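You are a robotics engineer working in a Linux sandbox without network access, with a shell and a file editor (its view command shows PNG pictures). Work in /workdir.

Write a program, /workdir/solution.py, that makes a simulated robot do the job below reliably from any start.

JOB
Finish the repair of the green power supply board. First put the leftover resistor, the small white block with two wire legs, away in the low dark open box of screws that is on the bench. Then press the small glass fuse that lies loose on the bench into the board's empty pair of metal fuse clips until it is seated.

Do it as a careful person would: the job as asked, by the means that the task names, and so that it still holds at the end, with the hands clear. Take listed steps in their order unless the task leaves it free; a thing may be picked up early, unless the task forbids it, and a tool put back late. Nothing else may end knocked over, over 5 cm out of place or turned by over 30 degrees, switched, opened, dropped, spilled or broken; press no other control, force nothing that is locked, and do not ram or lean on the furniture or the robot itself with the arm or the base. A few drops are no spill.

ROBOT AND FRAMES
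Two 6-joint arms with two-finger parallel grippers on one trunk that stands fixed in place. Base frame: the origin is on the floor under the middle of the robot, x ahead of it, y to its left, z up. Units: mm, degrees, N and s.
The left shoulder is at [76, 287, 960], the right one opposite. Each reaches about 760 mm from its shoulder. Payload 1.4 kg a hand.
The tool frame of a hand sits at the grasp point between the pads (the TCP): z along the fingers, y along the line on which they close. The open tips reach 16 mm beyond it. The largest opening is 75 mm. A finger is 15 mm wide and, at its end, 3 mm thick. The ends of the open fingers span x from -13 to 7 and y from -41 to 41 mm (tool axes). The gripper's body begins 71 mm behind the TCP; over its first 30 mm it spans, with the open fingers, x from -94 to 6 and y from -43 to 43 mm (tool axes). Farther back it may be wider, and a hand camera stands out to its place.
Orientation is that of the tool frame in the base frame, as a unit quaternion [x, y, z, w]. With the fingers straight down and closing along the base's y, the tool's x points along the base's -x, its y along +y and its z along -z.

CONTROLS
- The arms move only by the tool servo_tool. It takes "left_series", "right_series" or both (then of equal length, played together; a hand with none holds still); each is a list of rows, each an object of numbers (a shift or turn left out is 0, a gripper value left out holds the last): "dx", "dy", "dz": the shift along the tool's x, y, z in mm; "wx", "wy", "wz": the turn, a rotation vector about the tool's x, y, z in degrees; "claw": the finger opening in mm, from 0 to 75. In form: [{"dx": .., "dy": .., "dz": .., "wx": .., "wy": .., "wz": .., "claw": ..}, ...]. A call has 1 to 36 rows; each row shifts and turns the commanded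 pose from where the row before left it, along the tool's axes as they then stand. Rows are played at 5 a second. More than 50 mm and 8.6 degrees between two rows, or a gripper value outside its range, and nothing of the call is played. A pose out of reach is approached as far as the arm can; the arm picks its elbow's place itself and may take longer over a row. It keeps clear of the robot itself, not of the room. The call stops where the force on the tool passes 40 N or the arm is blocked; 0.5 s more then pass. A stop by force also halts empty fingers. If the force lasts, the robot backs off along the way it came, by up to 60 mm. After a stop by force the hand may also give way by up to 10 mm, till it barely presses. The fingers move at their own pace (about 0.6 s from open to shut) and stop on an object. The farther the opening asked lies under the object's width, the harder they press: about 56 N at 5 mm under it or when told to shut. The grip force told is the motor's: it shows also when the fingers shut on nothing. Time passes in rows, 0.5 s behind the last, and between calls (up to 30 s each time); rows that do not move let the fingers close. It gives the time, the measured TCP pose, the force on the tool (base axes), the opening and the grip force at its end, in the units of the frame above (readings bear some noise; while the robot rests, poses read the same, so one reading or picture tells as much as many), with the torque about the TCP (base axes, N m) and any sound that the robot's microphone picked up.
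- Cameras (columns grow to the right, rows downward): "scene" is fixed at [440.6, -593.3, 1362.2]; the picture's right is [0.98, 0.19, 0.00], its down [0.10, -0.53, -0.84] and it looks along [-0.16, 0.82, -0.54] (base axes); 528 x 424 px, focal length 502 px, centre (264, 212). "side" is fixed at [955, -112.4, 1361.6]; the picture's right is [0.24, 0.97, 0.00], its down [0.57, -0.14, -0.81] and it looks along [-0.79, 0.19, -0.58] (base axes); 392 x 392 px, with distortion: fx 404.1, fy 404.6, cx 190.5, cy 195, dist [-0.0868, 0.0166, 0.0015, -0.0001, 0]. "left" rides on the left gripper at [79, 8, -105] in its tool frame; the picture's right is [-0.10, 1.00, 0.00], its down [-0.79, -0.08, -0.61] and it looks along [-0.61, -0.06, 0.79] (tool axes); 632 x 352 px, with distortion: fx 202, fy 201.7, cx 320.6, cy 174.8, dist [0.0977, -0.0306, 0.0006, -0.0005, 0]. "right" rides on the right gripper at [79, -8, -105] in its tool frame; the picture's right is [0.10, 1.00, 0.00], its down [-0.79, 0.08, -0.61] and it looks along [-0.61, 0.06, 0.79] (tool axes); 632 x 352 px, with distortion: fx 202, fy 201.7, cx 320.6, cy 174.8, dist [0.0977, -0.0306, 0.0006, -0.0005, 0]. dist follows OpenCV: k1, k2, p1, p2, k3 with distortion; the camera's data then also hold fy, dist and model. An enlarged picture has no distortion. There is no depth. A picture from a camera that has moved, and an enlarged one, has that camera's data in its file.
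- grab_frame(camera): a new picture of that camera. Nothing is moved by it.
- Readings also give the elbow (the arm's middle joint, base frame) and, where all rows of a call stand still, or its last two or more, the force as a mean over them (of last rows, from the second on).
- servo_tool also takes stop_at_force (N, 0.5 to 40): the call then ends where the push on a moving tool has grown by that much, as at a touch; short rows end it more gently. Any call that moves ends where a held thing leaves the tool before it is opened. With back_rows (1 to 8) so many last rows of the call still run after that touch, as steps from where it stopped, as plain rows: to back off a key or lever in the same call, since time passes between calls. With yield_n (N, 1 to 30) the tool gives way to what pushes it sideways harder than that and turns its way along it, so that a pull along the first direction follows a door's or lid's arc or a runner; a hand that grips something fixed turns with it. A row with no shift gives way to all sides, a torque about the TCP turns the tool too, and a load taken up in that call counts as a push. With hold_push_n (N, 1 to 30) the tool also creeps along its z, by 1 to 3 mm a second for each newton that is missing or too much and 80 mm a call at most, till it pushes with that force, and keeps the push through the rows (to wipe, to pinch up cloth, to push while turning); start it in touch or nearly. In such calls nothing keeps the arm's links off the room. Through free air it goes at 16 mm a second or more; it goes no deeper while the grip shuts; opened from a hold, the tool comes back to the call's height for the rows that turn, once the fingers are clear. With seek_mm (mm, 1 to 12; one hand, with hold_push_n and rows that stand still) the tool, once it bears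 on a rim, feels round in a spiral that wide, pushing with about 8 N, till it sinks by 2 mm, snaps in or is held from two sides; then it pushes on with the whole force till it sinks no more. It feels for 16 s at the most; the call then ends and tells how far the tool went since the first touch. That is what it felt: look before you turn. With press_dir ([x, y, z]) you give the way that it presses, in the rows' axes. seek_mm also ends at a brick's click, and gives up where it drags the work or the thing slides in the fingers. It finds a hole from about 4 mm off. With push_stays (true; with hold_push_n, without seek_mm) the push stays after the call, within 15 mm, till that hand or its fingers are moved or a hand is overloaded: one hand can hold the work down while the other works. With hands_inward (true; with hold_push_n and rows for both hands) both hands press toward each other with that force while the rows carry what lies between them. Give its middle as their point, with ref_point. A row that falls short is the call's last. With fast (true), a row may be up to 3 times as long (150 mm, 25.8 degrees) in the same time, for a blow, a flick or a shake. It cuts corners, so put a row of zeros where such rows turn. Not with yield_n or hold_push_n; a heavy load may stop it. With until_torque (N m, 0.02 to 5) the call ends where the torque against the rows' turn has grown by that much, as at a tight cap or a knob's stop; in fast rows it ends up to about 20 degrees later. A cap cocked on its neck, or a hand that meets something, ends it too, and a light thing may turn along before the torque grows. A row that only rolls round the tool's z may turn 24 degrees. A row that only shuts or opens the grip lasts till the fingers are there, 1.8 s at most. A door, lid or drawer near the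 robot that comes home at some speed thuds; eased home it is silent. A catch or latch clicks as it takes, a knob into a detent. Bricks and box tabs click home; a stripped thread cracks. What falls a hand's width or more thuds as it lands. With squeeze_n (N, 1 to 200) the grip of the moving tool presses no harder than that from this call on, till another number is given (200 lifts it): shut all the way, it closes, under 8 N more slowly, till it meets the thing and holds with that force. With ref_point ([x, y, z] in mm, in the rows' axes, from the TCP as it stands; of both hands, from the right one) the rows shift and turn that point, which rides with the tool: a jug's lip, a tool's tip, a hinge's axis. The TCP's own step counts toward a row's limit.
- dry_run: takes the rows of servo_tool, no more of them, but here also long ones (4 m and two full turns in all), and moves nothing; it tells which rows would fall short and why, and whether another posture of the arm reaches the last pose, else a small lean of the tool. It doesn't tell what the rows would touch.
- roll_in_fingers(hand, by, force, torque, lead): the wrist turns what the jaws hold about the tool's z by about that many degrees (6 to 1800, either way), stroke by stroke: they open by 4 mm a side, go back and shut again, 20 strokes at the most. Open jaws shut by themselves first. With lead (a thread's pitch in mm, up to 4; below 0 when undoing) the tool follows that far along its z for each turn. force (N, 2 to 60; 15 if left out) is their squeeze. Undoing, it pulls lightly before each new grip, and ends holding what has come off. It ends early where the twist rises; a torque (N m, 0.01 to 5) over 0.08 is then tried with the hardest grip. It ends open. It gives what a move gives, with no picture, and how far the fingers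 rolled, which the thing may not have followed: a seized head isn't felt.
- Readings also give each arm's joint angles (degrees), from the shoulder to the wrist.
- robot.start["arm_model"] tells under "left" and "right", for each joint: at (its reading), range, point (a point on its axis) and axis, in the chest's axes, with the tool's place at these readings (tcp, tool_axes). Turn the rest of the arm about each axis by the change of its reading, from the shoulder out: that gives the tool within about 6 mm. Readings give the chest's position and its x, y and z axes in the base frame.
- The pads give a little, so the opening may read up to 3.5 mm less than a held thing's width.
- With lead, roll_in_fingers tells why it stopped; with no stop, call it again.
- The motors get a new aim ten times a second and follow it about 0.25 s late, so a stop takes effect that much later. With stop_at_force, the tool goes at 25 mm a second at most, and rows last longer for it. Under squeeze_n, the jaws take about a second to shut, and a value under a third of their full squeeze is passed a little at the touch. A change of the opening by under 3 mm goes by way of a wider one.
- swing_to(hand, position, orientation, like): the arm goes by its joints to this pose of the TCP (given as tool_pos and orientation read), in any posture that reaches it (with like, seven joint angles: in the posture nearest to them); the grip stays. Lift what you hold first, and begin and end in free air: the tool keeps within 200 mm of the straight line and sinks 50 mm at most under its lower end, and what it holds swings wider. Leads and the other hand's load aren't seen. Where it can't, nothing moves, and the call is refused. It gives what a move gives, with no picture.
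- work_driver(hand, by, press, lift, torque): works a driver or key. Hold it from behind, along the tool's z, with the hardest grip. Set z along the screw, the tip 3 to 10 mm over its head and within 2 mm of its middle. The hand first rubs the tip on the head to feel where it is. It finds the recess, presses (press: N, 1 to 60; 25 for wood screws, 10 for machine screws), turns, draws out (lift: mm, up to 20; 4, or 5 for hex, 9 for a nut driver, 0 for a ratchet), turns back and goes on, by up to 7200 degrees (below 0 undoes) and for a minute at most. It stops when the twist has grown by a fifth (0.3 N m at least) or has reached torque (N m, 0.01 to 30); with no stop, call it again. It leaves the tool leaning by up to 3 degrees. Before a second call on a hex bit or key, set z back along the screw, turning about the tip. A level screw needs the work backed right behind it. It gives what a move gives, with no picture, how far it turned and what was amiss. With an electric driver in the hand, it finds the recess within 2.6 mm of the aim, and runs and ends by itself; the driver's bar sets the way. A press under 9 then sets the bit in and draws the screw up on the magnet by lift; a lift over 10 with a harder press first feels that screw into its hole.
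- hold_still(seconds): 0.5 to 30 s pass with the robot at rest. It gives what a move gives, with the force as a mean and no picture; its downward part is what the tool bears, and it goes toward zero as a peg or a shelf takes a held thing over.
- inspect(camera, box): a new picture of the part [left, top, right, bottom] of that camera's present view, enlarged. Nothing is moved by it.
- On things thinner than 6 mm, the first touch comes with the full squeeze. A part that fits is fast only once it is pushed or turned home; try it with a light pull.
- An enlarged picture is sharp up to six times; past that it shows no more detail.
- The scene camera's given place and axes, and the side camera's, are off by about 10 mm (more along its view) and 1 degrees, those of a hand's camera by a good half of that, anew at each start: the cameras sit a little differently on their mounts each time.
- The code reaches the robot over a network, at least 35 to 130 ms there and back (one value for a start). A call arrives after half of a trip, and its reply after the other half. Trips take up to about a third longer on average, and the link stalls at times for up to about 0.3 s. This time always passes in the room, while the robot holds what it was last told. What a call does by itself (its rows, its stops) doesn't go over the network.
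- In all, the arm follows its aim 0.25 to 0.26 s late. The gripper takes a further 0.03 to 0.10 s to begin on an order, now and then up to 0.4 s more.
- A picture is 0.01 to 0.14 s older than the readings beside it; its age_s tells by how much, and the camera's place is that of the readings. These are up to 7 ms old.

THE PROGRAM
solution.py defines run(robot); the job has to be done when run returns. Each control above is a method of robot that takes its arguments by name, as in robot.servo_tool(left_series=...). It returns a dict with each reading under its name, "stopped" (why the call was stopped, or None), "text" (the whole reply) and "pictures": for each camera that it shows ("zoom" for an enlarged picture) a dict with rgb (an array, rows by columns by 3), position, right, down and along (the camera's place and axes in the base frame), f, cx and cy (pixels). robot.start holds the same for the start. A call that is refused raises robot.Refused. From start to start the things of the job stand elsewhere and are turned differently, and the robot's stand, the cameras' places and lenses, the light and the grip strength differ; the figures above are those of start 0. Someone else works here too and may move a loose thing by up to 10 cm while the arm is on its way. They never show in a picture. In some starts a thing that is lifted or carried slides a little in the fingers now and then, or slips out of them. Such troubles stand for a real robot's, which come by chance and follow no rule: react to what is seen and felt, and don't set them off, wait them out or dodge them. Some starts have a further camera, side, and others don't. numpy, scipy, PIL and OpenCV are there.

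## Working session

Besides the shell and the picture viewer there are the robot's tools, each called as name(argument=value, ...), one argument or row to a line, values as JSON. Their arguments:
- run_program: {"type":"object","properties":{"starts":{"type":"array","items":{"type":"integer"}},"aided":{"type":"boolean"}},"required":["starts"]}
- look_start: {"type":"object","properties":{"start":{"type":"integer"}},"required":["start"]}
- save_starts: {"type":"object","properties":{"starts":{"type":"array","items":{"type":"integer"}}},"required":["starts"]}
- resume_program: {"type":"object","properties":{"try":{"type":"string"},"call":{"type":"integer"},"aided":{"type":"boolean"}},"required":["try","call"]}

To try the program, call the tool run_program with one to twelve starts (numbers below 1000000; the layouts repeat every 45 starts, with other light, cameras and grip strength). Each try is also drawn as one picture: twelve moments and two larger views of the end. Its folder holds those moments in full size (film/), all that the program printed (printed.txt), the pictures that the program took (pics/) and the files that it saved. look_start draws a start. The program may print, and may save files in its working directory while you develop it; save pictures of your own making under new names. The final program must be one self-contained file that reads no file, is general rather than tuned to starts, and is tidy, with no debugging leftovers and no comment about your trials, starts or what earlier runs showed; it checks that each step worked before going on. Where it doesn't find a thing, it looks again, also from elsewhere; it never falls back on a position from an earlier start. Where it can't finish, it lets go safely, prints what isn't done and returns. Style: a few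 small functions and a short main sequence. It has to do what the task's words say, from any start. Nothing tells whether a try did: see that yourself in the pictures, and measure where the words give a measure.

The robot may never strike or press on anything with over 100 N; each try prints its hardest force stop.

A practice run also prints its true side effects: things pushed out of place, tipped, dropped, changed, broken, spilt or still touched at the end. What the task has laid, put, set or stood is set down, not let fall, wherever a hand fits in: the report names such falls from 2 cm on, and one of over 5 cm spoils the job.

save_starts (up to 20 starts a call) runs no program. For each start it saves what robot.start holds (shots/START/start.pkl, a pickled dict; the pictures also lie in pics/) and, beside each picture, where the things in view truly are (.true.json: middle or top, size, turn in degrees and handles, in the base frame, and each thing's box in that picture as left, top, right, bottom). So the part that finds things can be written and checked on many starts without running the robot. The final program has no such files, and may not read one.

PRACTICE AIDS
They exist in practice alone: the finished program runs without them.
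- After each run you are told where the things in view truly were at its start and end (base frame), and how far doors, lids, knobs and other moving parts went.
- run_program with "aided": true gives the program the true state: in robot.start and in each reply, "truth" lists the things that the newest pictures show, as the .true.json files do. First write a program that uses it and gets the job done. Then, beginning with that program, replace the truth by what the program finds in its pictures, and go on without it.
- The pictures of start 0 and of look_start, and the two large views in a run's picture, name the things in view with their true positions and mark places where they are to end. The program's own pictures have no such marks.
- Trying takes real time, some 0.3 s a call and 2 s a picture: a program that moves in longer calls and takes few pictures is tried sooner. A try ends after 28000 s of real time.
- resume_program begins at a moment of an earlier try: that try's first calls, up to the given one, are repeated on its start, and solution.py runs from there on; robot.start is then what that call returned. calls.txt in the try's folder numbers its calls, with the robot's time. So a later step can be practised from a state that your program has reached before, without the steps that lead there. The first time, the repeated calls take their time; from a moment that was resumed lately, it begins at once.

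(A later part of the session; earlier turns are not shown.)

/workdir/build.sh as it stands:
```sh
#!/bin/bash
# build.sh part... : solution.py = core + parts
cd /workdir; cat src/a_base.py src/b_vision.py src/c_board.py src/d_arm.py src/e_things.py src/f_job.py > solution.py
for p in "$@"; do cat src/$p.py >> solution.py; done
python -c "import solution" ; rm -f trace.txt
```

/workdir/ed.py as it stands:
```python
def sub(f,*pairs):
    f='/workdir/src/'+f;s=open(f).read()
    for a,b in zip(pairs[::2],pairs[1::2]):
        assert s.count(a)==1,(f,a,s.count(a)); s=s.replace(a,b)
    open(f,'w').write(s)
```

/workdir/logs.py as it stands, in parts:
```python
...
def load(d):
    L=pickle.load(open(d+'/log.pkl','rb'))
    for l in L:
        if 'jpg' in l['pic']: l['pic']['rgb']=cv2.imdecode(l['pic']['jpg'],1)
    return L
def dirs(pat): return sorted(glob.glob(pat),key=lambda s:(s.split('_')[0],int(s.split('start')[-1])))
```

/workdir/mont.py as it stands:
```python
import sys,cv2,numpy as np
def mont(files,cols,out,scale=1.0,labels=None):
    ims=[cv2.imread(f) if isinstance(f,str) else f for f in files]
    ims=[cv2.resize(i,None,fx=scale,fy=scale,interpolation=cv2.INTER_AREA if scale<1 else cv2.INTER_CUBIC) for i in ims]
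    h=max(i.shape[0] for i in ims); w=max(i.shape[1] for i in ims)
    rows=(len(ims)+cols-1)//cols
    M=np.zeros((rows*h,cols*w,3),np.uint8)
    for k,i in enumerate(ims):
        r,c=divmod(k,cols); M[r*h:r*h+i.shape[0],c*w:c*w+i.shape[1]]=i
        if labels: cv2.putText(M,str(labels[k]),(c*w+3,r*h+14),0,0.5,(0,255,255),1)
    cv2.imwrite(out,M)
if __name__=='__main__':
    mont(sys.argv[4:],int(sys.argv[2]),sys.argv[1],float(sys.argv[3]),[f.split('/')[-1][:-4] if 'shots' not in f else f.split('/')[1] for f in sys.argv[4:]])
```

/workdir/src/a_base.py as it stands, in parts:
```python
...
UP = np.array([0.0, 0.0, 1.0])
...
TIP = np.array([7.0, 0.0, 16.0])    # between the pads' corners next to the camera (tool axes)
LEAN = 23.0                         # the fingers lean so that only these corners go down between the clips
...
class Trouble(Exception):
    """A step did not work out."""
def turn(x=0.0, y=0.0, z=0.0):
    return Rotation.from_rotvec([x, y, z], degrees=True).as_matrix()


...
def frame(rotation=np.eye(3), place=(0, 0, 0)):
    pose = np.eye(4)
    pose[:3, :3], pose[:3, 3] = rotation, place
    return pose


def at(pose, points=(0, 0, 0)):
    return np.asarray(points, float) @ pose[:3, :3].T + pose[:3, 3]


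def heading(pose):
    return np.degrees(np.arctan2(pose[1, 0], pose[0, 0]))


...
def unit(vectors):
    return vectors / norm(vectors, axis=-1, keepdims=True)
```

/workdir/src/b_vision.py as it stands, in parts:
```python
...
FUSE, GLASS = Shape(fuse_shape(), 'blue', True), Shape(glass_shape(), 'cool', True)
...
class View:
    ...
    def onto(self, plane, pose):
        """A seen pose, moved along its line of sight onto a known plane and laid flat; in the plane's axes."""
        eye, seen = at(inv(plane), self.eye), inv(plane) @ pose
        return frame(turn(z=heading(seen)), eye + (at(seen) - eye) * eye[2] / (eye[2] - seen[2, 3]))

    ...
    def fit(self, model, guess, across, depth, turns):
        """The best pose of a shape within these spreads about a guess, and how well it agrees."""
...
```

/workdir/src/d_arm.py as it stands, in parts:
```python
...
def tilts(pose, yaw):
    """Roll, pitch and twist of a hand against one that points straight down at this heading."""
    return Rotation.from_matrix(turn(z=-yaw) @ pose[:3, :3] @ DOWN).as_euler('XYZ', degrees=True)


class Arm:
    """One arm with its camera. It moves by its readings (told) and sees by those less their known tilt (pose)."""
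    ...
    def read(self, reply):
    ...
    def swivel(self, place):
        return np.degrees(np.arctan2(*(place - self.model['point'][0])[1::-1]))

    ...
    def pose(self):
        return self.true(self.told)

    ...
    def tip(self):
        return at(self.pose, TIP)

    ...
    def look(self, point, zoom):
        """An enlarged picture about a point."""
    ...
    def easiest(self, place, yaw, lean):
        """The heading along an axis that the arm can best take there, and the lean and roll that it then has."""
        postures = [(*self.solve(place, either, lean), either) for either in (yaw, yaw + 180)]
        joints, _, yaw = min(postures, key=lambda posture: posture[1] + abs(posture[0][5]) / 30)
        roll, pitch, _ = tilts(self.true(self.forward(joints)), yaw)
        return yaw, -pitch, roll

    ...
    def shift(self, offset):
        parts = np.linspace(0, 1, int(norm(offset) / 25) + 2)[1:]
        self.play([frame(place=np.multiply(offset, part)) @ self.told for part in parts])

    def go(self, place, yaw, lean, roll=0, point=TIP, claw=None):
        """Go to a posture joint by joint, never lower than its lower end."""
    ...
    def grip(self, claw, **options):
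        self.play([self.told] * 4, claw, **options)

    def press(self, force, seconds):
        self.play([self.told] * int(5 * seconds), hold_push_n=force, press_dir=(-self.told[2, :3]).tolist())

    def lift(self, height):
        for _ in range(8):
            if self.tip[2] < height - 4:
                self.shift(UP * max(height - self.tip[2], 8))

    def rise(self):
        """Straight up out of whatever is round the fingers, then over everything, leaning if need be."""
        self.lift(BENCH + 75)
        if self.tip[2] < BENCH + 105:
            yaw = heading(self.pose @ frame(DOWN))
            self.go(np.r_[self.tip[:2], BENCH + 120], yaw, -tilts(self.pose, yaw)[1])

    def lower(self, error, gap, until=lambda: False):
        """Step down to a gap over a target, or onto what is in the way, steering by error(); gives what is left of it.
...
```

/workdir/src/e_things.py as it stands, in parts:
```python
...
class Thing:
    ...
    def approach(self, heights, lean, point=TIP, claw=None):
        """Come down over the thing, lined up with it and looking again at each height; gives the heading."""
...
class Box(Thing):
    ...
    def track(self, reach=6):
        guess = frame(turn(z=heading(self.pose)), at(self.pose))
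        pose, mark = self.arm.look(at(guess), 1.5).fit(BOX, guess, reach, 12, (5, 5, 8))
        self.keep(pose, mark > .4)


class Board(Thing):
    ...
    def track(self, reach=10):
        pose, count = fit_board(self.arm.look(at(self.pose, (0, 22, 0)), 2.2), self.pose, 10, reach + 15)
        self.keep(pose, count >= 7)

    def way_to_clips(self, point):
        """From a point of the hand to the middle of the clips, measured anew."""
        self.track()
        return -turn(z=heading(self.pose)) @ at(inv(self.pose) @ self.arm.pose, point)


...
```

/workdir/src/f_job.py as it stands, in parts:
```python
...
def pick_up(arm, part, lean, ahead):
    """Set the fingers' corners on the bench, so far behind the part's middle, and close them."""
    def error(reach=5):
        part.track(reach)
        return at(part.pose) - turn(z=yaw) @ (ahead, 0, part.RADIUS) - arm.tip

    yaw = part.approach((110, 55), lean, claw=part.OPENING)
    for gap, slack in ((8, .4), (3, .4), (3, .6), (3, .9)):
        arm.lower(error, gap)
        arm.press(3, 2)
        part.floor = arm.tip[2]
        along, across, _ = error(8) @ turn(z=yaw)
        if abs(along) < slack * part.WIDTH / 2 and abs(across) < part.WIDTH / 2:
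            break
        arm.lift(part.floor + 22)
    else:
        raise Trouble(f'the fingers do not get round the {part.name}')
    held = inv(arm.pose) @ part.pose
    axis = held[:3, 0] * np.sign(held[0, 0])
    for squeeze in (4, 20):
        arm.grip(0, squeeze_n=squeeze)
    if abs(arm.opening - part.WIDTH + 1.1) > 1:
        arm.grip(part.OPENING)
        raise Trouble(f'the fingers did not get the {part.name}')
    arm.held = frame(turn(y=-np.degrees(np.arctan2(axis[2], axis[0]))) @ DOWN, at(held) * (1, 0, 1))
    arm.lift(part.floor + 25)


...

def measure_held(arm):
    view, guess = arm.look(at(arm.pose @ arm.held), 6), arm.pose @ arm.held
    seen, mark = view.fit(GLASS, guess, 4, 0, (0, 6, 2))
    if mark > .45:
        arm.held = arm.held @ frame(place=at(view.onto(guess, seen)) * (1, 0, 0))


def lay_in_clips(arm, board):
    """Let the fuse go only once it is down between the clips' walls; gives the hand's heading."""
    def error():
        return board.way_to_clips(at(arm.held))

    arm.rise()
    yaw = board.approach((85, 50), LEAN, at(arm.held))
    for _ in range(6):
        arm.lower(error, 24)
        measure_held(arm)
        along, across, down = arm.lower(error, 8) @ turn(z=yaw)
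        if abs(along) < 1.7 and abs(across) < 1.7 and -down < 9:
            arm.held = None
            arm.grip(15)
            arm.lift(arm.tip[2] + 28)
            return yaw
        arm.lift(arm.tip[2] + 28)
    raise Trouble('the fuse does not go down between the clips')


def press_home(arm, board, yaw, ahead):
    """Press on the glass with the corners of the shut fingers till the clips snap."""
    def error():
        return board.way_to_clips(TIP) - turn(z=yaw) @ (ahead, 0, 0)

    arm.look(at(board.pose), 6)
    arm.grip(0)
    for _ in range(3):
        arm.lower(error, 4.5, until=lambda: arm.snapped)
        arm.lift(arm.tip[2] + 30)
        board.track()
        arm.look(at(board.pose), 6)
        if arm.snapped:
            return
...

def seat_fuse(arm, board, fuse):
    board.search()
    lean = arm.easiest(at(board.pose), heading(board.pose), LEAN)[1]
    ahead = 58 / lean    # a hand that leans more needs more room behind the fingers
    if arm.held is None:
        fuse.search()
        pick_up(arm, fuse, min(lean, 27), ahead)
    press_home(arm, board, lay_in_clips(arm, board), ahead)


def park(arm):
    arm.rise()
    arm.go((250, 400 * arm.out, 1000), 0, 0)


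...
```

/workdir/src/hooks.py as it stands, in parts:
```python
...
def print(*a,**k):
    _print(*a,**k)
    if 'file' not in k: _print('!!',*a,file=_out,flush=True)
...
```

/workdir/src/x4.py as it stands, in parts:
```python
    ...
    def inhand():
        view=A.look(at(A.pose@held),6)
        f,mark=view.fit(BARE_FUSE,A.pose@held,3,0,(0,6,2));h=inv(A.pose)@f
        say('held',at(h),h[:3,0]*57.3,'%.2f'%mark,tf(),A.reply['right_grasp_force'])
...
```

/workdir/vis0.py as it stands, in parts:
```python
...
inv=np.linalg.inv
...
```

```bash
cd /workdir && python - <<'EOF'
import pickle,numpy as np,sys,itertools
np.set_printoptions(precision=1,suppress=True,linewidth=200,floatmode='fixed',sign=' ')
o=pickle.load(open('runs/033_start34/out.pkl','rb'))
for key,g in itertools.groupby(o,key=lambda r:r[:3]):
    if key not in [((555,33),0,0),((555,33),0,1),((555,33),1,1),((631,-35),1,1)]: continue
    print(key)
    for r in g: print('  %5.1f %5.1f'%(r[4],r[6]),r[7],r[8])
EOF
```

```text
((555, 33), 0, 0)
   -2.6 -26.7 [-0.1 -1.7  5.1 -3.3 -0.0 -0.1] [ 0.0  0.7  3.9 -2.2  0.0  0.0]
   -0.7   0.0 [-0.0  0.7 -0.5 -0.1 -0.0 -0.0] [ 0.0  0.1  0.0 -0.5  0.0  0.0]
   -0.4  -0.9 [-0.0 -0.0  0.7 -0.7 -0.0 -0.0] [ 0.0 -0.4  1.0 -0.8  0.0  0.0]
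    0.4  -2.4 [-0.0 -0.1  0.8 -0.7 -0.0 -0.0] [-0.1  0.1  0.4 -0.6  0.0  0.0]
    0.0  -3.8 [ 0.0 -0.3  1.3 -1.0  0.0  0.0] [ 0.1 -0.4  1.6 -1.1  0.0  0.0]
   -0.0  -3.0 [-0.0 -0.1  0.9 -0.8 -0.0 -0.0] [ 0.0 -0.1  0.9 -0.8  0.0  0.0]
    0.8  -3.3 [-0.0 -0.1  0.9 -0.8 -0.0 -0.0] [-0.1  0.1  0.6 -0.8  0.0  0.0]
   -0.0  -3.2 [-0.0 -0.3  1.3 -1.0 -0.0 -0.0] [ 0.1 -0.3  1.1 -0.7  0.0  0.0]
   -0.0  -2.5 [-0.0 -0.1  0.8 -0.7 -0.0 -0.0] [-0.1  0.0  0.8 -0.7  0.0  0.0]
    0.1  -2.7 [ 0.0 -0.1  0.8 -0.8  0.0  0.0] [ 0.0 -0.1  0.8 -0.8  0.0  0.0]
((555, 33), 0, 1)
   -1.8 -13.4 [-0.1  1.0  0.0  0.1  0.0 -0.2] [ 0.0  0.7  1.2 -0.1  0.0  0.0]
   -0.7 -10.4 [-0.1  0.9  0.0 -0.4 -0.0 -0.1] [-0.1  0.3  1.6 -1.7  0.0  0.0]
    0.9  -2.3 [-0.0  0.6  0.0 -0.3  0.0 -0.0] [ 0.0  0.9 -1.2  0.4  0.0  0.1]
   -0.0 -11.8 [-0.1  0.6  0.0 -0.0 -0.0 -0.1] [-0.1  1.0  0.5 -0.4  0.0 -0.1]
    1.4   0.4 [ 0.0  0.4  0.0 -0.1  0.0  0.0] [ 0.0  0.8 -1.6  0.8  0.0  0.0]
   -1.0  -4.0 [ 0.0  0.4  0.0  0.1  0.0 -0.0] [ 0.0  0.2  0.2  0.3  0.0  0.0]
    0.1   0.3 [ 0.0  0.3  0.0 -0.3  0.0  0.0] [ 0.1  0.1 -0.2 -0.2  0.0  0.0]
   -0.8  -6.9 [-0.0  0.3  0.0 -0.1  0.0 -0.0] [-0.1  0.7 -0.1  0.1  0.0  0.0]
    0.6  -0.4 [-0.0  0.3  0.0 -0.2  0.0 -0.0] [ 0.1  0.3 -0.4  0.0  0.0  0.0]
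   -1.2  -8.3 [-0.0  0.3  0.0 -0.0  0.0 -0.0] [ 0.0  0.3  1.1 -0.6  0.0  0.0]
    0.4   1.9 [-0.0  0.3  0.0 -0.3 -0.0 -0.0] [-0.1  0.1 -0.4 -0.1  0.0  0.0]
   -1.7  -8.3 [-0.0  0.3  0.0 -0.0  0.0 -0.0] [ 0.1  0.2  1.1 -0.6  0.1  0.0]
((555, 33), 1, 1)
    1.6  -4.8 [-0.0  0.8  0.0  0.4  0.0 -0.1] [-0.1  1.2 -1.5  1.3 -0.1  0.0]
    0.1  -9.5 [ 0.0  0.8  0.0  0.1  0.1 -0.0] [ 0.0  1.5 -1.2  1.1  0.1  0.0]
   -1.8 -12.0 [ 0.1  0.7  0.0 -0.1  0.1  0.0] [ 0.1  0.4  1.4 -0.8  0.2  0.0]
    0.7   2.0 [ 0.0  0.5  0.0 -0.4  0.0 -0.0] [-0.1  0.5 -1.3  0.3 -0.1  0.0]
    0.0  -4.8 [ 0.1  0.5  0.0 -0.0  0.0  0.0] [ 0.1  0.6 -0.1  0.1  0.0  0.0]
   -0.5  -6.7 [ 0.0  0.4  0.0 -0.1  0.0  0.0] [ 0.0  0.3  0.7 -0.5  0.0  0.0]
   -0.8  -1.6 [-0.0  0.3  0.0 -0.2  0.0 -0.0] [ 0.0  0.3 -0.1  0.0  0.0  0.0]
    0.9  -0.9 [-0.0  0.3  0.0 -0.2  0.0 -0.0] [ 0.0  0.2 -0.3 -0.2  0.0  0.0]
   -1.4  -7.5 [ 0.0  0.3  0.0  0.0  0.0 -0.0] [ 0.1  0.4  0.7 -0.2  0.2  0.0]
    0.9  -0.5 [-0.0  0.3  0.0 -0.3  0.0 -0.0] [ 0.0  0.4 -0.6 -0.2  0.0  0.0]
    0.8  -5.6 [-0.0  0.3  0.0  0.0  0.0 -0.0] [ 0.0  1.1 -1.0  0.5  0.0  0.0]
   -3.5 -14.3 [-0.0  0.3  0.0  0.0 -0.0 -0.1] [-0.1  0.4  2.0 -0.9  0.0  0.0]
((631, -35), 1, 1)
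    0.6  -6.0 [-0.2  0.9  0.0 -0.0 -0.1 -0.3] [-0.2  0.9 -0.7  0.5  0.0 -0.2]
    0.7 -13.2 [-0.1  0.9  0.0 -0.1 -0.0 -0.1] [ 0.0  1.6 -0.7  0.2  0.0  0.0]
   -0.2  -7.2 [-0.1  0.6  0.0 -0.0 -0.0 -0.1] [-0.3  0.7 -0.1  0.2  0.0  0.0]
   -0.3  -7.0 [ 0.1  0.6  0.0 -0.2  0.1  0.1] [ 0.1  0.5  0.3 -0.4  0.0 -0.1]
    1.1  -2.8 [ 0.1  0.4  0.0 -0.2  0.1  0.0] [ 0.0  1.1 -1.6  0.6  0.0  0.1]
   -3.2 -12.4 [ 0.1  0.4  0.0  0.1  0.1  0.0] [ 0.1  0.5  1.1  0.0  0.1 -0.1]
    0.4  -1.4 [ 0.0  0.4 -0.0 -0.6 -0.0  0.0] [ 0.0  0.8 -0.9 -0.4  0.0  0.1]
   -2.5 -13.1 [ 0.0  0.3  0.0 -0.0  0.0 -0.0] [ 0.0  0.2  2.1 -1.2  0.0  0.0]
```

```bash
cd /workdir && cat land2.py; cat off.py; cat logs.py; python - <<'EOF'
from logs import *
L=load('runs/032_start34')
print(L[100]['truth'])
EOF
```

```text
exec(open('off.py').read())
for d in dirs(sys.argv[1]):
    if 'Done.' not in open(d+'/trace.txt').read(): continue
    L=pickle.load(open(d+'/log.pkl','rb'))
    l=L[-1];l['pic']['rgb']=cv2.imdecode(l['pic']['jpg'],1);v=View(l['pic'],l['camera']);b=L[-2]['fits'][-1][3]
    pl=b@frame(place=(0,0,4.6));p,m=v.fit(GLASS,pl,4,0,(0,3,3));q=at(v.onto(pl,p));rel=inv(L[-3]['fits'][-1][3])@L[-3]['pose'];sg=np.sign((rel@frame(DOWN))[0,0])
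    print(d[5:],'seated seen at',q*(sg,1,1),'%.2f'%m,'flip',sg,'tip at snap',at(rel,TIP)*(sg,1,1),tilts(rel,0 if sg>0 else 180))
# offline helpers
import sys,os,pickle
from logs import *
from mont import mont
for f in 'a_base b_vision c_board d_arm'.split(): exec(open(f'/workdir/src/{f}.py').read())
np.set_printoptions(precision=1,suppress=True,linewidth=200)
def collect(pat,regex,name):
    out=[]
    for d in dirs(pat):
        T={}
        for i,l in enumerate(load(d)):
            for t in l['truth'] or []: T[t['name']]=t
            if re.search(regex,l['tag']): l=dict(l,T=dict(T),id=d[5:8]+'/'+d.split('start')[-1]+':%d'%i);l['pic'].pop('jpg',0);out.append(l)
    pickle.dump(out,open(f'/tmp/{name}.pkl','wb'));return out
def get(name): return pickle.load(open(f'/tmp/{name}.pkl','rb'))
def px(view,P):
    q=np.c_[np.atleast_2d(P),np.ones(len(np.atleast_2d(P)))]@view.matrix.T;return q[:,:2]/q[:,2:]
def draw(view,lines,im=None):
    im=np.ascontiguousarray(view.rgb.astype(np.uint8)[...,::-1]) if im is None else im
    for P,c in lines: cv2.polylines(im,[np.int32(px(view,P)*16)],True,c,1,cv2.LINE_AA,4)
    return im
import pickle,glob,cv2,re,numpy as np
def load(d):
    L=pickle.load(open(d+'/log.pkl','rb'))
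    for l in L:
        if 'jpg' in l['pic']: l['pic']['rgb']=cv2.imdecode(l['pic']['jpg'],1)
    return L
def dirs(pat): return sorted(glob.glob(pat),key=lambda s:(s.split('_')[0],int(s.split('start')[-1])))
[{'name': 'power resistor', 'centre': [510.0, 321.0, 787.0], 'size': [54.0, 10.0, 9.0], 'yaw': 15.0, 'tilt': 0, 'foot_top_z': [783.0, 792.0]}, {'name': 'box of wood screws', 'centre': [507.0, 322.0, 806.0], 'size': [112.0, 72.0, 52.0], 'yaw': -167.0, 'tilt': 0, 'foot_top_z': [780.0, 832.0]}, {'name': 'power supply board', 'centre': [518.0, 6.0, 813.0], 'size': [152.0, 146.0, 67.0], 'yaw': 107.0, 'tilt': 0, 'foot_top_z': [780.0, 847.0]}, {'name': 'glass fuse', 'centre': [556.0, 32.0, 824.0], 'size': [20.0, 5.0, 5.0], 'yaw': -71.0, 'tilt': 78, 'foot_top_z': [821.0, 827.0]}]
```

```bash
cd /workdir && cat > inhand.py <<'EOF'
exec(open('off.py').read())
for d in sum([dirs(a) for a in sys.argv[1:]],[]):
    try: L=pickle.load(open(d+'/log.pkl','rb'))
    except: continue
    H=None;E=[];M=[];fin=None
    for i,l in enumerate(L):
        if l['cam']!='right': continue
        T={t['name']:t for t in l['truth']}
        if 'power supply board' in T: B=T['power supply board']
        if l['held'] is None:
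            if H is not None and 'glass fuse' in T and fin is None: fin=T['glass fuse']
            continue
        if H is None: H=l['held']
        for f in l['fits']:
            if f[0]=='GLASS' and f[4]>.45: 
                eye=at(l['camera']);g=l['pose']@H;e=at(inv(g),eye);q=at(inv(g)@f[3]);M.append(e+(q-e)*e[2]/(e[2]-q[2]));ray=unit(-e)
            if f[0]=='BOARD' and f[4]>=12 and 'glass fuse' in T:
                rel=inv(f[3])@l['pose']@H;sg=np.sign(rel[0,0])
                if rel[2,3]<13: continue
                R=turn(z=B['yaw']);t=R.T@(np.array(T['glass fuse']['centre'])-B['centre']);t=np.r_[t[:2]-(15.2,-43.7),T['glass fuse']['centre'][2]-815]
                E.append((t-at(rel))*(sg,sg,1));tl=tilts(inv(f[3])@l['pose'],0 if sg>0 else 180)
    if E: print(d[5:],'n',len(E),'true-pick',np.mean(E,0),'sd',np.std(E,0),'| seen',np.mean(M,0) if M else None,'ray',(ray/ray[2])[:2] if M else '','tilts',tl,'ahead',at(inv(H),TIP)[[0,2]],fin and (fin['centre'][2],fin['tilt']))
EOF
python inhand.py 'runs/021_*' 'runs/026_*' 'runs/027_*' 'runs/032_*'
```

```text
021_start1 n 49 true-pick [ 3.3 -0.1 -0.3] sd [0.7 1.1 0.6] | seen None ray  tilts [ -3.6 -38.4   0.5] ahead [-4.  -2.1] None
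021_start2 n 14 true-pick [ 0.1 -0.1 -0.3] sd [0.3 0.1 0.3] | seen None ray  tilts [ -0.1 -22.4   0.1] ahead [-2.3 -2.2] (819.0, 45)
021_start4 n 15 true-pick [ 1.9 -0.  -1.5] sd [0.2 0.3 0.3] | seen None ray  tilts [ -1.9 -16.9  -0.1] ahead [-2.6 -2.8] (819.0, 0)
021_start5 n 15 true-pick [-1.1  0.2 -0. ] sd [0.2 0.3 0.3] | seen None ray  tilts [ -4.1 -20.1   0.3] ahead [-1.8 -2.7] (819.0, 0)
021_start8 n 14 true-pick [-1.1  0.4 -0.6] sd [0.3 0.3 0.5] | seen None ray  tilts [  3.7 -23.1   0. ] ahead [-3.6 -2.3] (819.0, 0)
021_start9 n 15 true-pick [2.1 0.4 0.2] sd [0.3 0.3 0.4] | seen None ray  tilts [ -2.2 -20.8  -0.4] ahead [-1.7 -2.4] (819.0, 0)
026_start2 n 15 true-pick [ 0.6 -0.3  0.2] sd [0.3 0.3 0.2] | seen [1.6 0.1 0. ] ray [-1.4 -0.1] tilts [ -0.1 -22.7  -0. ] ahead [-2.3 -2.2] (819.0, 0)
027_start1 n 13 true-pick [1.1 0.4 1.1] sd [0.3 0.3 0.3] | seen [3.4 0.2 0. ] ray [-1.4 -0.1] tilts [ -4.6 -40.6  -0.1] ahead [-4.3 -2.8] (819.0, 11)
027_start7 n 11 true-pick [ 2.3  0.3 -1.2] sd [0.4 0.2 0.3] | seen [1.2 0.1 0. ] ray [-1.3 -0.1] tilts [ -6.6 -25.6   0.6] ahead [-0.9 -2.8] (819.0, 90)
027_start10 n 16 true-pick [ 0.   0.4 -0.2] sd [0.2 0.4 0.2] | seen [-0.5  0.1  0. ] ray [-1.3 -0. ] tilts [ -1.7 -16.4  -0.2] ahead [-1.9 -2.5] (819.0, 0)
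027_start11 n 31 true-pick [2.4 0.1 0.5] sd [1.1 0.7 0.3] | seen [3.1 0.2 0. ] ray [-1.3 -0.1] tilts [  2.5 -21.   -0.2] ahead [-2.2 -2.6] (819.0, 135)
027_start25 n 12 true-pick [-0.7 -0.5 -0. ] sd [0.3 0.3 0.4] | seen [-0.3  0.   0. ] ray [-1.5 -0.2] tilts [-10.3 -37.9   0.5] ahead [-2.1 -2.4] (819.0, 0)
027_start34 n 21 true-pick [-0.2  0.3 -0.4] sd [0.5 0.4 0.5] | seen [0.2 0.2 0. ] ray [-1.6 -0.2] tilts [-12.7 -34.5   0.6] ahead [-2.7 -2.1] (819.0, 0)
032_start1 n 10 true-pick [0.5 0.5 0.5] sd [0.3 0.4 0.3] | seen [2.  0.2 0. ] ray [-1.5 -0.1] tilts [ -5.2 -40.9   0.3] ahead [-0.1 -2.6] (819.0, 0)
032_start4 n 15 true-pick [ 0.3  0.1 -2.2] sd [0.2 0.3 0.3] | seen [-2.  -0.1  0. ] ray [-1.5 -0.1] tilts [ -0.6 -23.8  -0.2] ahead [-2.6 -2.7] (819.0, 10)
032_start6 n 14 true-pick [ 1.2 -0.3 -0.6] sd [0.3 0.3 0.5] | seen [-0.5  0.1  0. ] ray [-1.6 -0.1] tilts [  4.8 -28.8  -0.4] ahead [-1.4 -2.5] (819.0, 0)
032_start7 n 11 true-pick [-0.4  0.2 -0.5] sd [0.3 0.2 0.3] | seen [0.  0.2 0. ] ray [-1.6 -0.1] tilts [ -7.  -25.5   0.3] ahead [-2.5 -2.6] (819.0, 0)
032_start11 n 14 true-pick [ 1.3 -0.2 -0.7] sd [0.2 0.3 0.3] | seen [-0.6  0.1  0. ] ray [-1.6 -0.1] tilts [  1.3 -23.5   0.2] ahead [-2.3 -2.6] (819.0, 0)
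032_start12 n 12 true-pick [-0.8 -0.5 -0.8] sd [0.2 0.2 0.2] | seen [-0.7 -0.   0. ] ray [-2. -0.] tilts [-10.1 -30.1   0.5] ahead [-1.6 -2.6] (819.0, 0)
032_start25 n 165 true-pick [ 0.1 -0.2  0.6] sd [0.5 0.5 0.4] | seen [2.1 0.1 0. ] ray [-1.7 -0.2] tilts [-10.  -34.6   0.5] ahead [-2.7 -2.4] None
032_start34 n 216 true-pick [-0.   0.5  1.6] sd [0.5 0.4 0.4] | seen [4.4 0.7 0. ] ray [-1.9 -0.2] tilts [-12.8 -29.3   0.3] ahead [-0.7 -2.3] (819.0, 90)
```

```bash
cd /workdir
cat > src/x8.py <<'EOF'

def _run(robot):
    L,A=Arm(robot,'left'),Arm(robot,'right')
    for arm in (L,A):
        if arm.pose[2, 3] < 950: arm.shift((-60, 0, 70))
    park(L);park(A)
    for p,yaw,z in [((400,-200),90,None),((490,-230),90,None),((480,-50),30,870),((555,33),107,870)]:
        yaw=A.easiest(np.r_[p,z or 790.],yaw,LEAN)[0]
        rad=unit(np.r_[np.array(p)-A.model['point'][0][:2],0]);tan=np.cross(UP,rad);M=np.array([rad,tan,UP])
        for comp in (0,1,2):
            z0=z or 780
            A.go(np.r_[p,z0+90],yaw,LEAN,claw=14);A.go(np.r_[p,z0+45],yaw,LEAN)
            A.lower(lambda:np.r_[p,z0]-A.tip,8 if comp==0 or z else 3)
            if not z: A.press(3,2)
            t0=A.tip.copy();o=[]
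            for k in range(10):
                A.shift(UP*3+rad*((0,1.2,2)[comp] if k<4 else 0));o.append(M@(A.tip-t0))
            print(p,comp,'\n',np.array(o).T[[0,2]])
        A.rise()
EOF
./build.sh hooks x8
```

```text
(no output)
```

run_program(
  starts=[34],
  aided=true,
)

```text
start 34: the program ran to its end; ended at 236 s after 258 calls; force stops 0; side effects: none; picture: runs/034_start34/film.png
truly, at the start (base frame, mm): power resistor middle [455.0, 166.0, 784.0], turned -60.0 degrees; box of wood screws middle [507.0, 322.0, 806.0], turned -167.0 degrees; power supply board middle [518.0, 6.0, 813.0], turned 107.0 degrees; fan rotor middle [512.0, 4.0, 797.0], turned to -0.0 degrees (shut 0.0, open 360.0); board wire middle [536.0, 111.0, 792.0]; board wire middle [546.0, 110.0, 792.0]
truly, at the end (base frame, mm): power resistor middle [455.0, 166.0, 784.0], turned -60.0 degrees; box of wood screws middle [507.0, 322.0, 806.0], turned -167.0 degrees; power supply board middle [518.0, 6.0, 813.0], turned 107.0 degrees; fan rotor middle [512.0, 4.0, 797.0], turned to -0.0 degrees (shut 0.0, open 360.0); board wire middle [546.0, 110.0, 792.0]; board wire middle [536.0, 111.0, 792.0]; air gun hose middle [777.0, -56.0, 811.0]; air heat knob middle [866.0, 86.0, 848.0], turned to 0.0 degrees (shut 0.0, open 270.0); iron cord middle [802.0, -161.0, 788.0]; air flow knob middle [884.0, 39.0, 848.0], turned to 135.0 degrees (shut 0.0, open 270.0); air switch middle [886.0, 61.0, 809.0], turned to -12.0 degrees (shut -12.0, open 12.0); right bench drawer middle [581.0, -325.0, 666.0], slid to 0.0 (shut 0.0, open 300.0); test probe middle [941.0, 183.0, 787.0], turned 11.0 degrees; alcohol spray bottle trigger middle [949.0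, -150.0, 960.0], turned to -0.0 degrees (shut 0.0, open 20.0); left bench drawer middle [581.0, 385.0, 666.0], slid to 0.0 (shut 0.0, open 300.0)
truly, parts that move: fan rotor turns from 0 (shut) to 360 (open) degrees: -0 at the start, -0 to -0 on the way, -0 at the end; right bench drawer slides from 0 (shut) to 300 (open) mm: 0 at the start, 0 to 0 on the way, 0 at the end; air heat knob turns from 0 (shut) to 270 (open) degrees: 0 at the start, 0 to 0 on the way, 0 at the end; air flow knob turns from 0 (shut) to 270 (open) degrees: 135 at the start, 135 to 135 on the way, 135 at the end; air switch turns from -12 (shut) to 12 (open) degrees: -12 at the start, -12 to -12 on the way, -12 at the end; alcohol spray bottle trigger turns from 0 (shut) to 20 (open) degrees: -0 at the start, -0 to -0 on the way, -0 at the end; left bench drawer slides from 0 (shut) to 300 (open) mm: 0 at the start, 0 to 0 on the way, 0 at the end
(400, -200) 0 
 [[ 0.   0.3  0.2  0.  -2.  -6.9 -5.9 -6.  -6.7 -5.7]
 [ 0.3  0.7  1.   1.1  1.5  2.6  4.8  7.9 12.2 14.5]]
(400, -200) 1 
 [[ 0.  -0.1 -0.2  1.2  0.8 -1.3 -2.1 -2.2 -2.4 -2.1]
 [ 0.3  0.4  1.3  2.6  4.2  4.6  5.8  8.1 11.  14.6]]
(400, -200) 2 
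 [[ 0.1  0.2  2.4  4.5  4.3  2.8  1.2  2.2  2.4  2.4]
 [ 0.1  0.5  0.6  3.4  5.   5.9  6.5  8.4 13.2 15.2]]
(490, -230) 0 
 [[-0.1 -0.3 -1.9 -2.4 -3.6 -4.3 -5.7 -5.8 -8.  -6.9]
 [ 0.1  0.3  0.6  1.6  1.8  3.8  4.7  5.8  6.4 10.1]]
(490, -230) 1 
 [[-0.1 -0.2 -0.   2.1  2.7  1.7 -0.4  0.9 -0.2 -1.3]
 [-0.1  0.2  0.6  1.3  2.5  3.1  4.   6.9  7.4  8. ]]
(490, -230) 2 
 [[-0.1 -0.1  2.8  4.8  5.1  3.   4.1  2.1  1.9  1.2]
 [-0.   0.2  2.2  1.3  3.1  3.7  5.8  5.7  7.4  8.6]]
(480, -50) 0 
 [[-0.5 -2.4 -2.1 -2.4 -3.2 -2.7 -2.8 -3.5 -3.  -2.9]
 [-0.1  0.4  2.3  4.4  7.4 10.9 13.7 15.9 19.  22.8]]
(480, -50) 1 
 [[-0.4  1.6  3.1  4.5  4.2  4.2  2.6  1.7  1.9  2.3]
 [ 0.7  4.6  7.8 11.3 14.2 17.9 18.2 18.6 20.8 24.7]]
(480, -50) 2 
 [[ 0.4  4.4  6.   9.1  9.1  8.8  8.5  9.5  8.4  7.3]
 [ 2.   8.7 12.9 15.2 18.3 19.8 21.9 26.  27.4 27.8]]
(555, 33) 0 
 [[ 1.   3.5  2.9  4.8  4.7  3.5  4.9  3.1  3.8  4.5]
 [ 3.5 13.7 18.4 30.4 32.8 35.1 38.7 38.5 43.1 47.3]]
(555, 33) 1 
 [[-0.   3.5  5.2  7.3  5.8  6.5  7.   6.7  6.6  5.8]
 [ 1.5 13.  21.6 27.5 27.8 32.7 35.6 38.4 40.8 43.1]]
(555, 33) 2 
 [[ 3.   6.5  8.3  9.5  9.8 11.9 10.2 12.2 10.9  9.6]
 [ 8.5 16.8 18.8 21.1 24.1 29.8 31.3 35.8 36.1 33.4]]
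```

```bash
cd /workdir
python - <<'EOF'
from ed import sub
sub('d_arm.py','''    def lift(self, height):
        for _ in range(8):
            if self.tip[2] < height - 4:
                self.shift(UP * max(height - self.tip[2], 8))
''','''    def lift(self, height):
        """The joints' friction draws the hand inward as it starts upward, so it is sent outward first."""
        if self.tip[2] < height - 4:
            self.shift(turn(z=self.swivel(self.tip)) @ (4.5, 0, 14))
        for _ in range(8):
            if self.tip[2] < height - 4:
                self.shift(UP * max(height - self.tip[2], 8))
''')
s=open('src/f_job.py').read()
a=s.index("    yaw = part.approach((110, 55)");b=s.index("    held = inv(arm.pose) @ part.pose")
s=s[:a]+'''    def set_down(gap):
        arm.lower(error, gap)
        arm.press(3, 2)
        part.floor = arm.tip[2]
        return error(8) @ turn(z=yaw)

    yaw = part.approach((110, 55), lean, claw=part.OPENING + 10)
    set_down(8)    # only a touch tells where the bench is, and with it how far off the part lies
    for slack in (.5, .7, .9):
        arm.lift(part.floor + 24)
        arm.grip(part.OPENING)
        along, across, _ = set_down(3)
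        if abs(along) < slack * part.WIDTH / 2 and abs(across) < part.WIDTH / 2:
            break
    else:
        raise Trouble(f'the fingers do not get round the {part.name}')
'''+s[b:]
a=s.index("def measure_held");b=s.index("def seat_fuse")
s=s[:a]+'''def measure_held(arm):
    """The camera cannot tell whether the fuse sits higher or farther ahead; closing fingers mostly change its height."""
    guess = arm.pose @ arm.held
    view = arm.look(at(guess), 6)
    seen, mark = view.fit(GLASS, guess, 4, 0, (0, 6, 2))
    if mark > .45:
        back, _, above = at(inv(guess), view.eye)
        raised = guess @ frame(place=UP * np.clip(-.85 * view.onto(guess, seen)[0, 3] * above / back, -2.5, 2.5))
        arm.held = inv(arm.pose) @ raised @ frame(place=at(view.onto(raised, seen)))


def lay_in_clips(arm, board):
    """Let the fuse go only once it is down between the clips' walls; gives the hand's heading."""
    def error():
        return board.way_to_clips(at(arm.held))

    arm.rise()
    yaw = board.approach((85, 50), LEAN, at(arm.held))
    for _ in range(6):
        arm.lower(error, 28)
        measure_held(arm)
        along, across, down = arm.lower(error, 7.5) @ turn(z=yaw)
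        if abs(along) < 2 and abs(across) < 1.7 and -down < 8.5:
            arm.held = None
            arm.grip(15)
            arm.lift(arm.tip[2] + 28)
            return yaw
        arm.lift(arm.tip[2] + 32)
    raise Trouble('the fuse does not go down between the clips')


def press_home(arm, board, yaw, ahead):
    """Press on the glass with the corners of the shut fingers till the clips snap.

    It takes one quick stroke: under a slow push the wrist gives way and the fingers roll the fuse."""
    def error():
        return board.way_to_clips(TIP) - turn(z=yaw) @ (ahead, 0, 0)

    arm.look(at(board.pose), 6)
    arm.grip(0)
    strokes = [16, 22, 28]
    for _ in range(8):
        miss = arm.lower(error, 13, until=lambda: arm.snapped)
        if norm(miss[:2]) < 1.6 and not arm.snapped:
            arm.shift(np.r_[.6 * miss[:2], -strokes.pop(0)])
            board.track()
        arm.lift(arm.tip[2] + 30)
        board.track()
        arm.look(at(board.pose), 6)
        if arm.snapped:
            return
        if not strokes:
            break
    raise Trouble('the fuse did not snap in')


'''+s[b:]
open('src/f_job.py','w').write(s)
EOF
./build.sh hooks
```

```text
(no output)
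```

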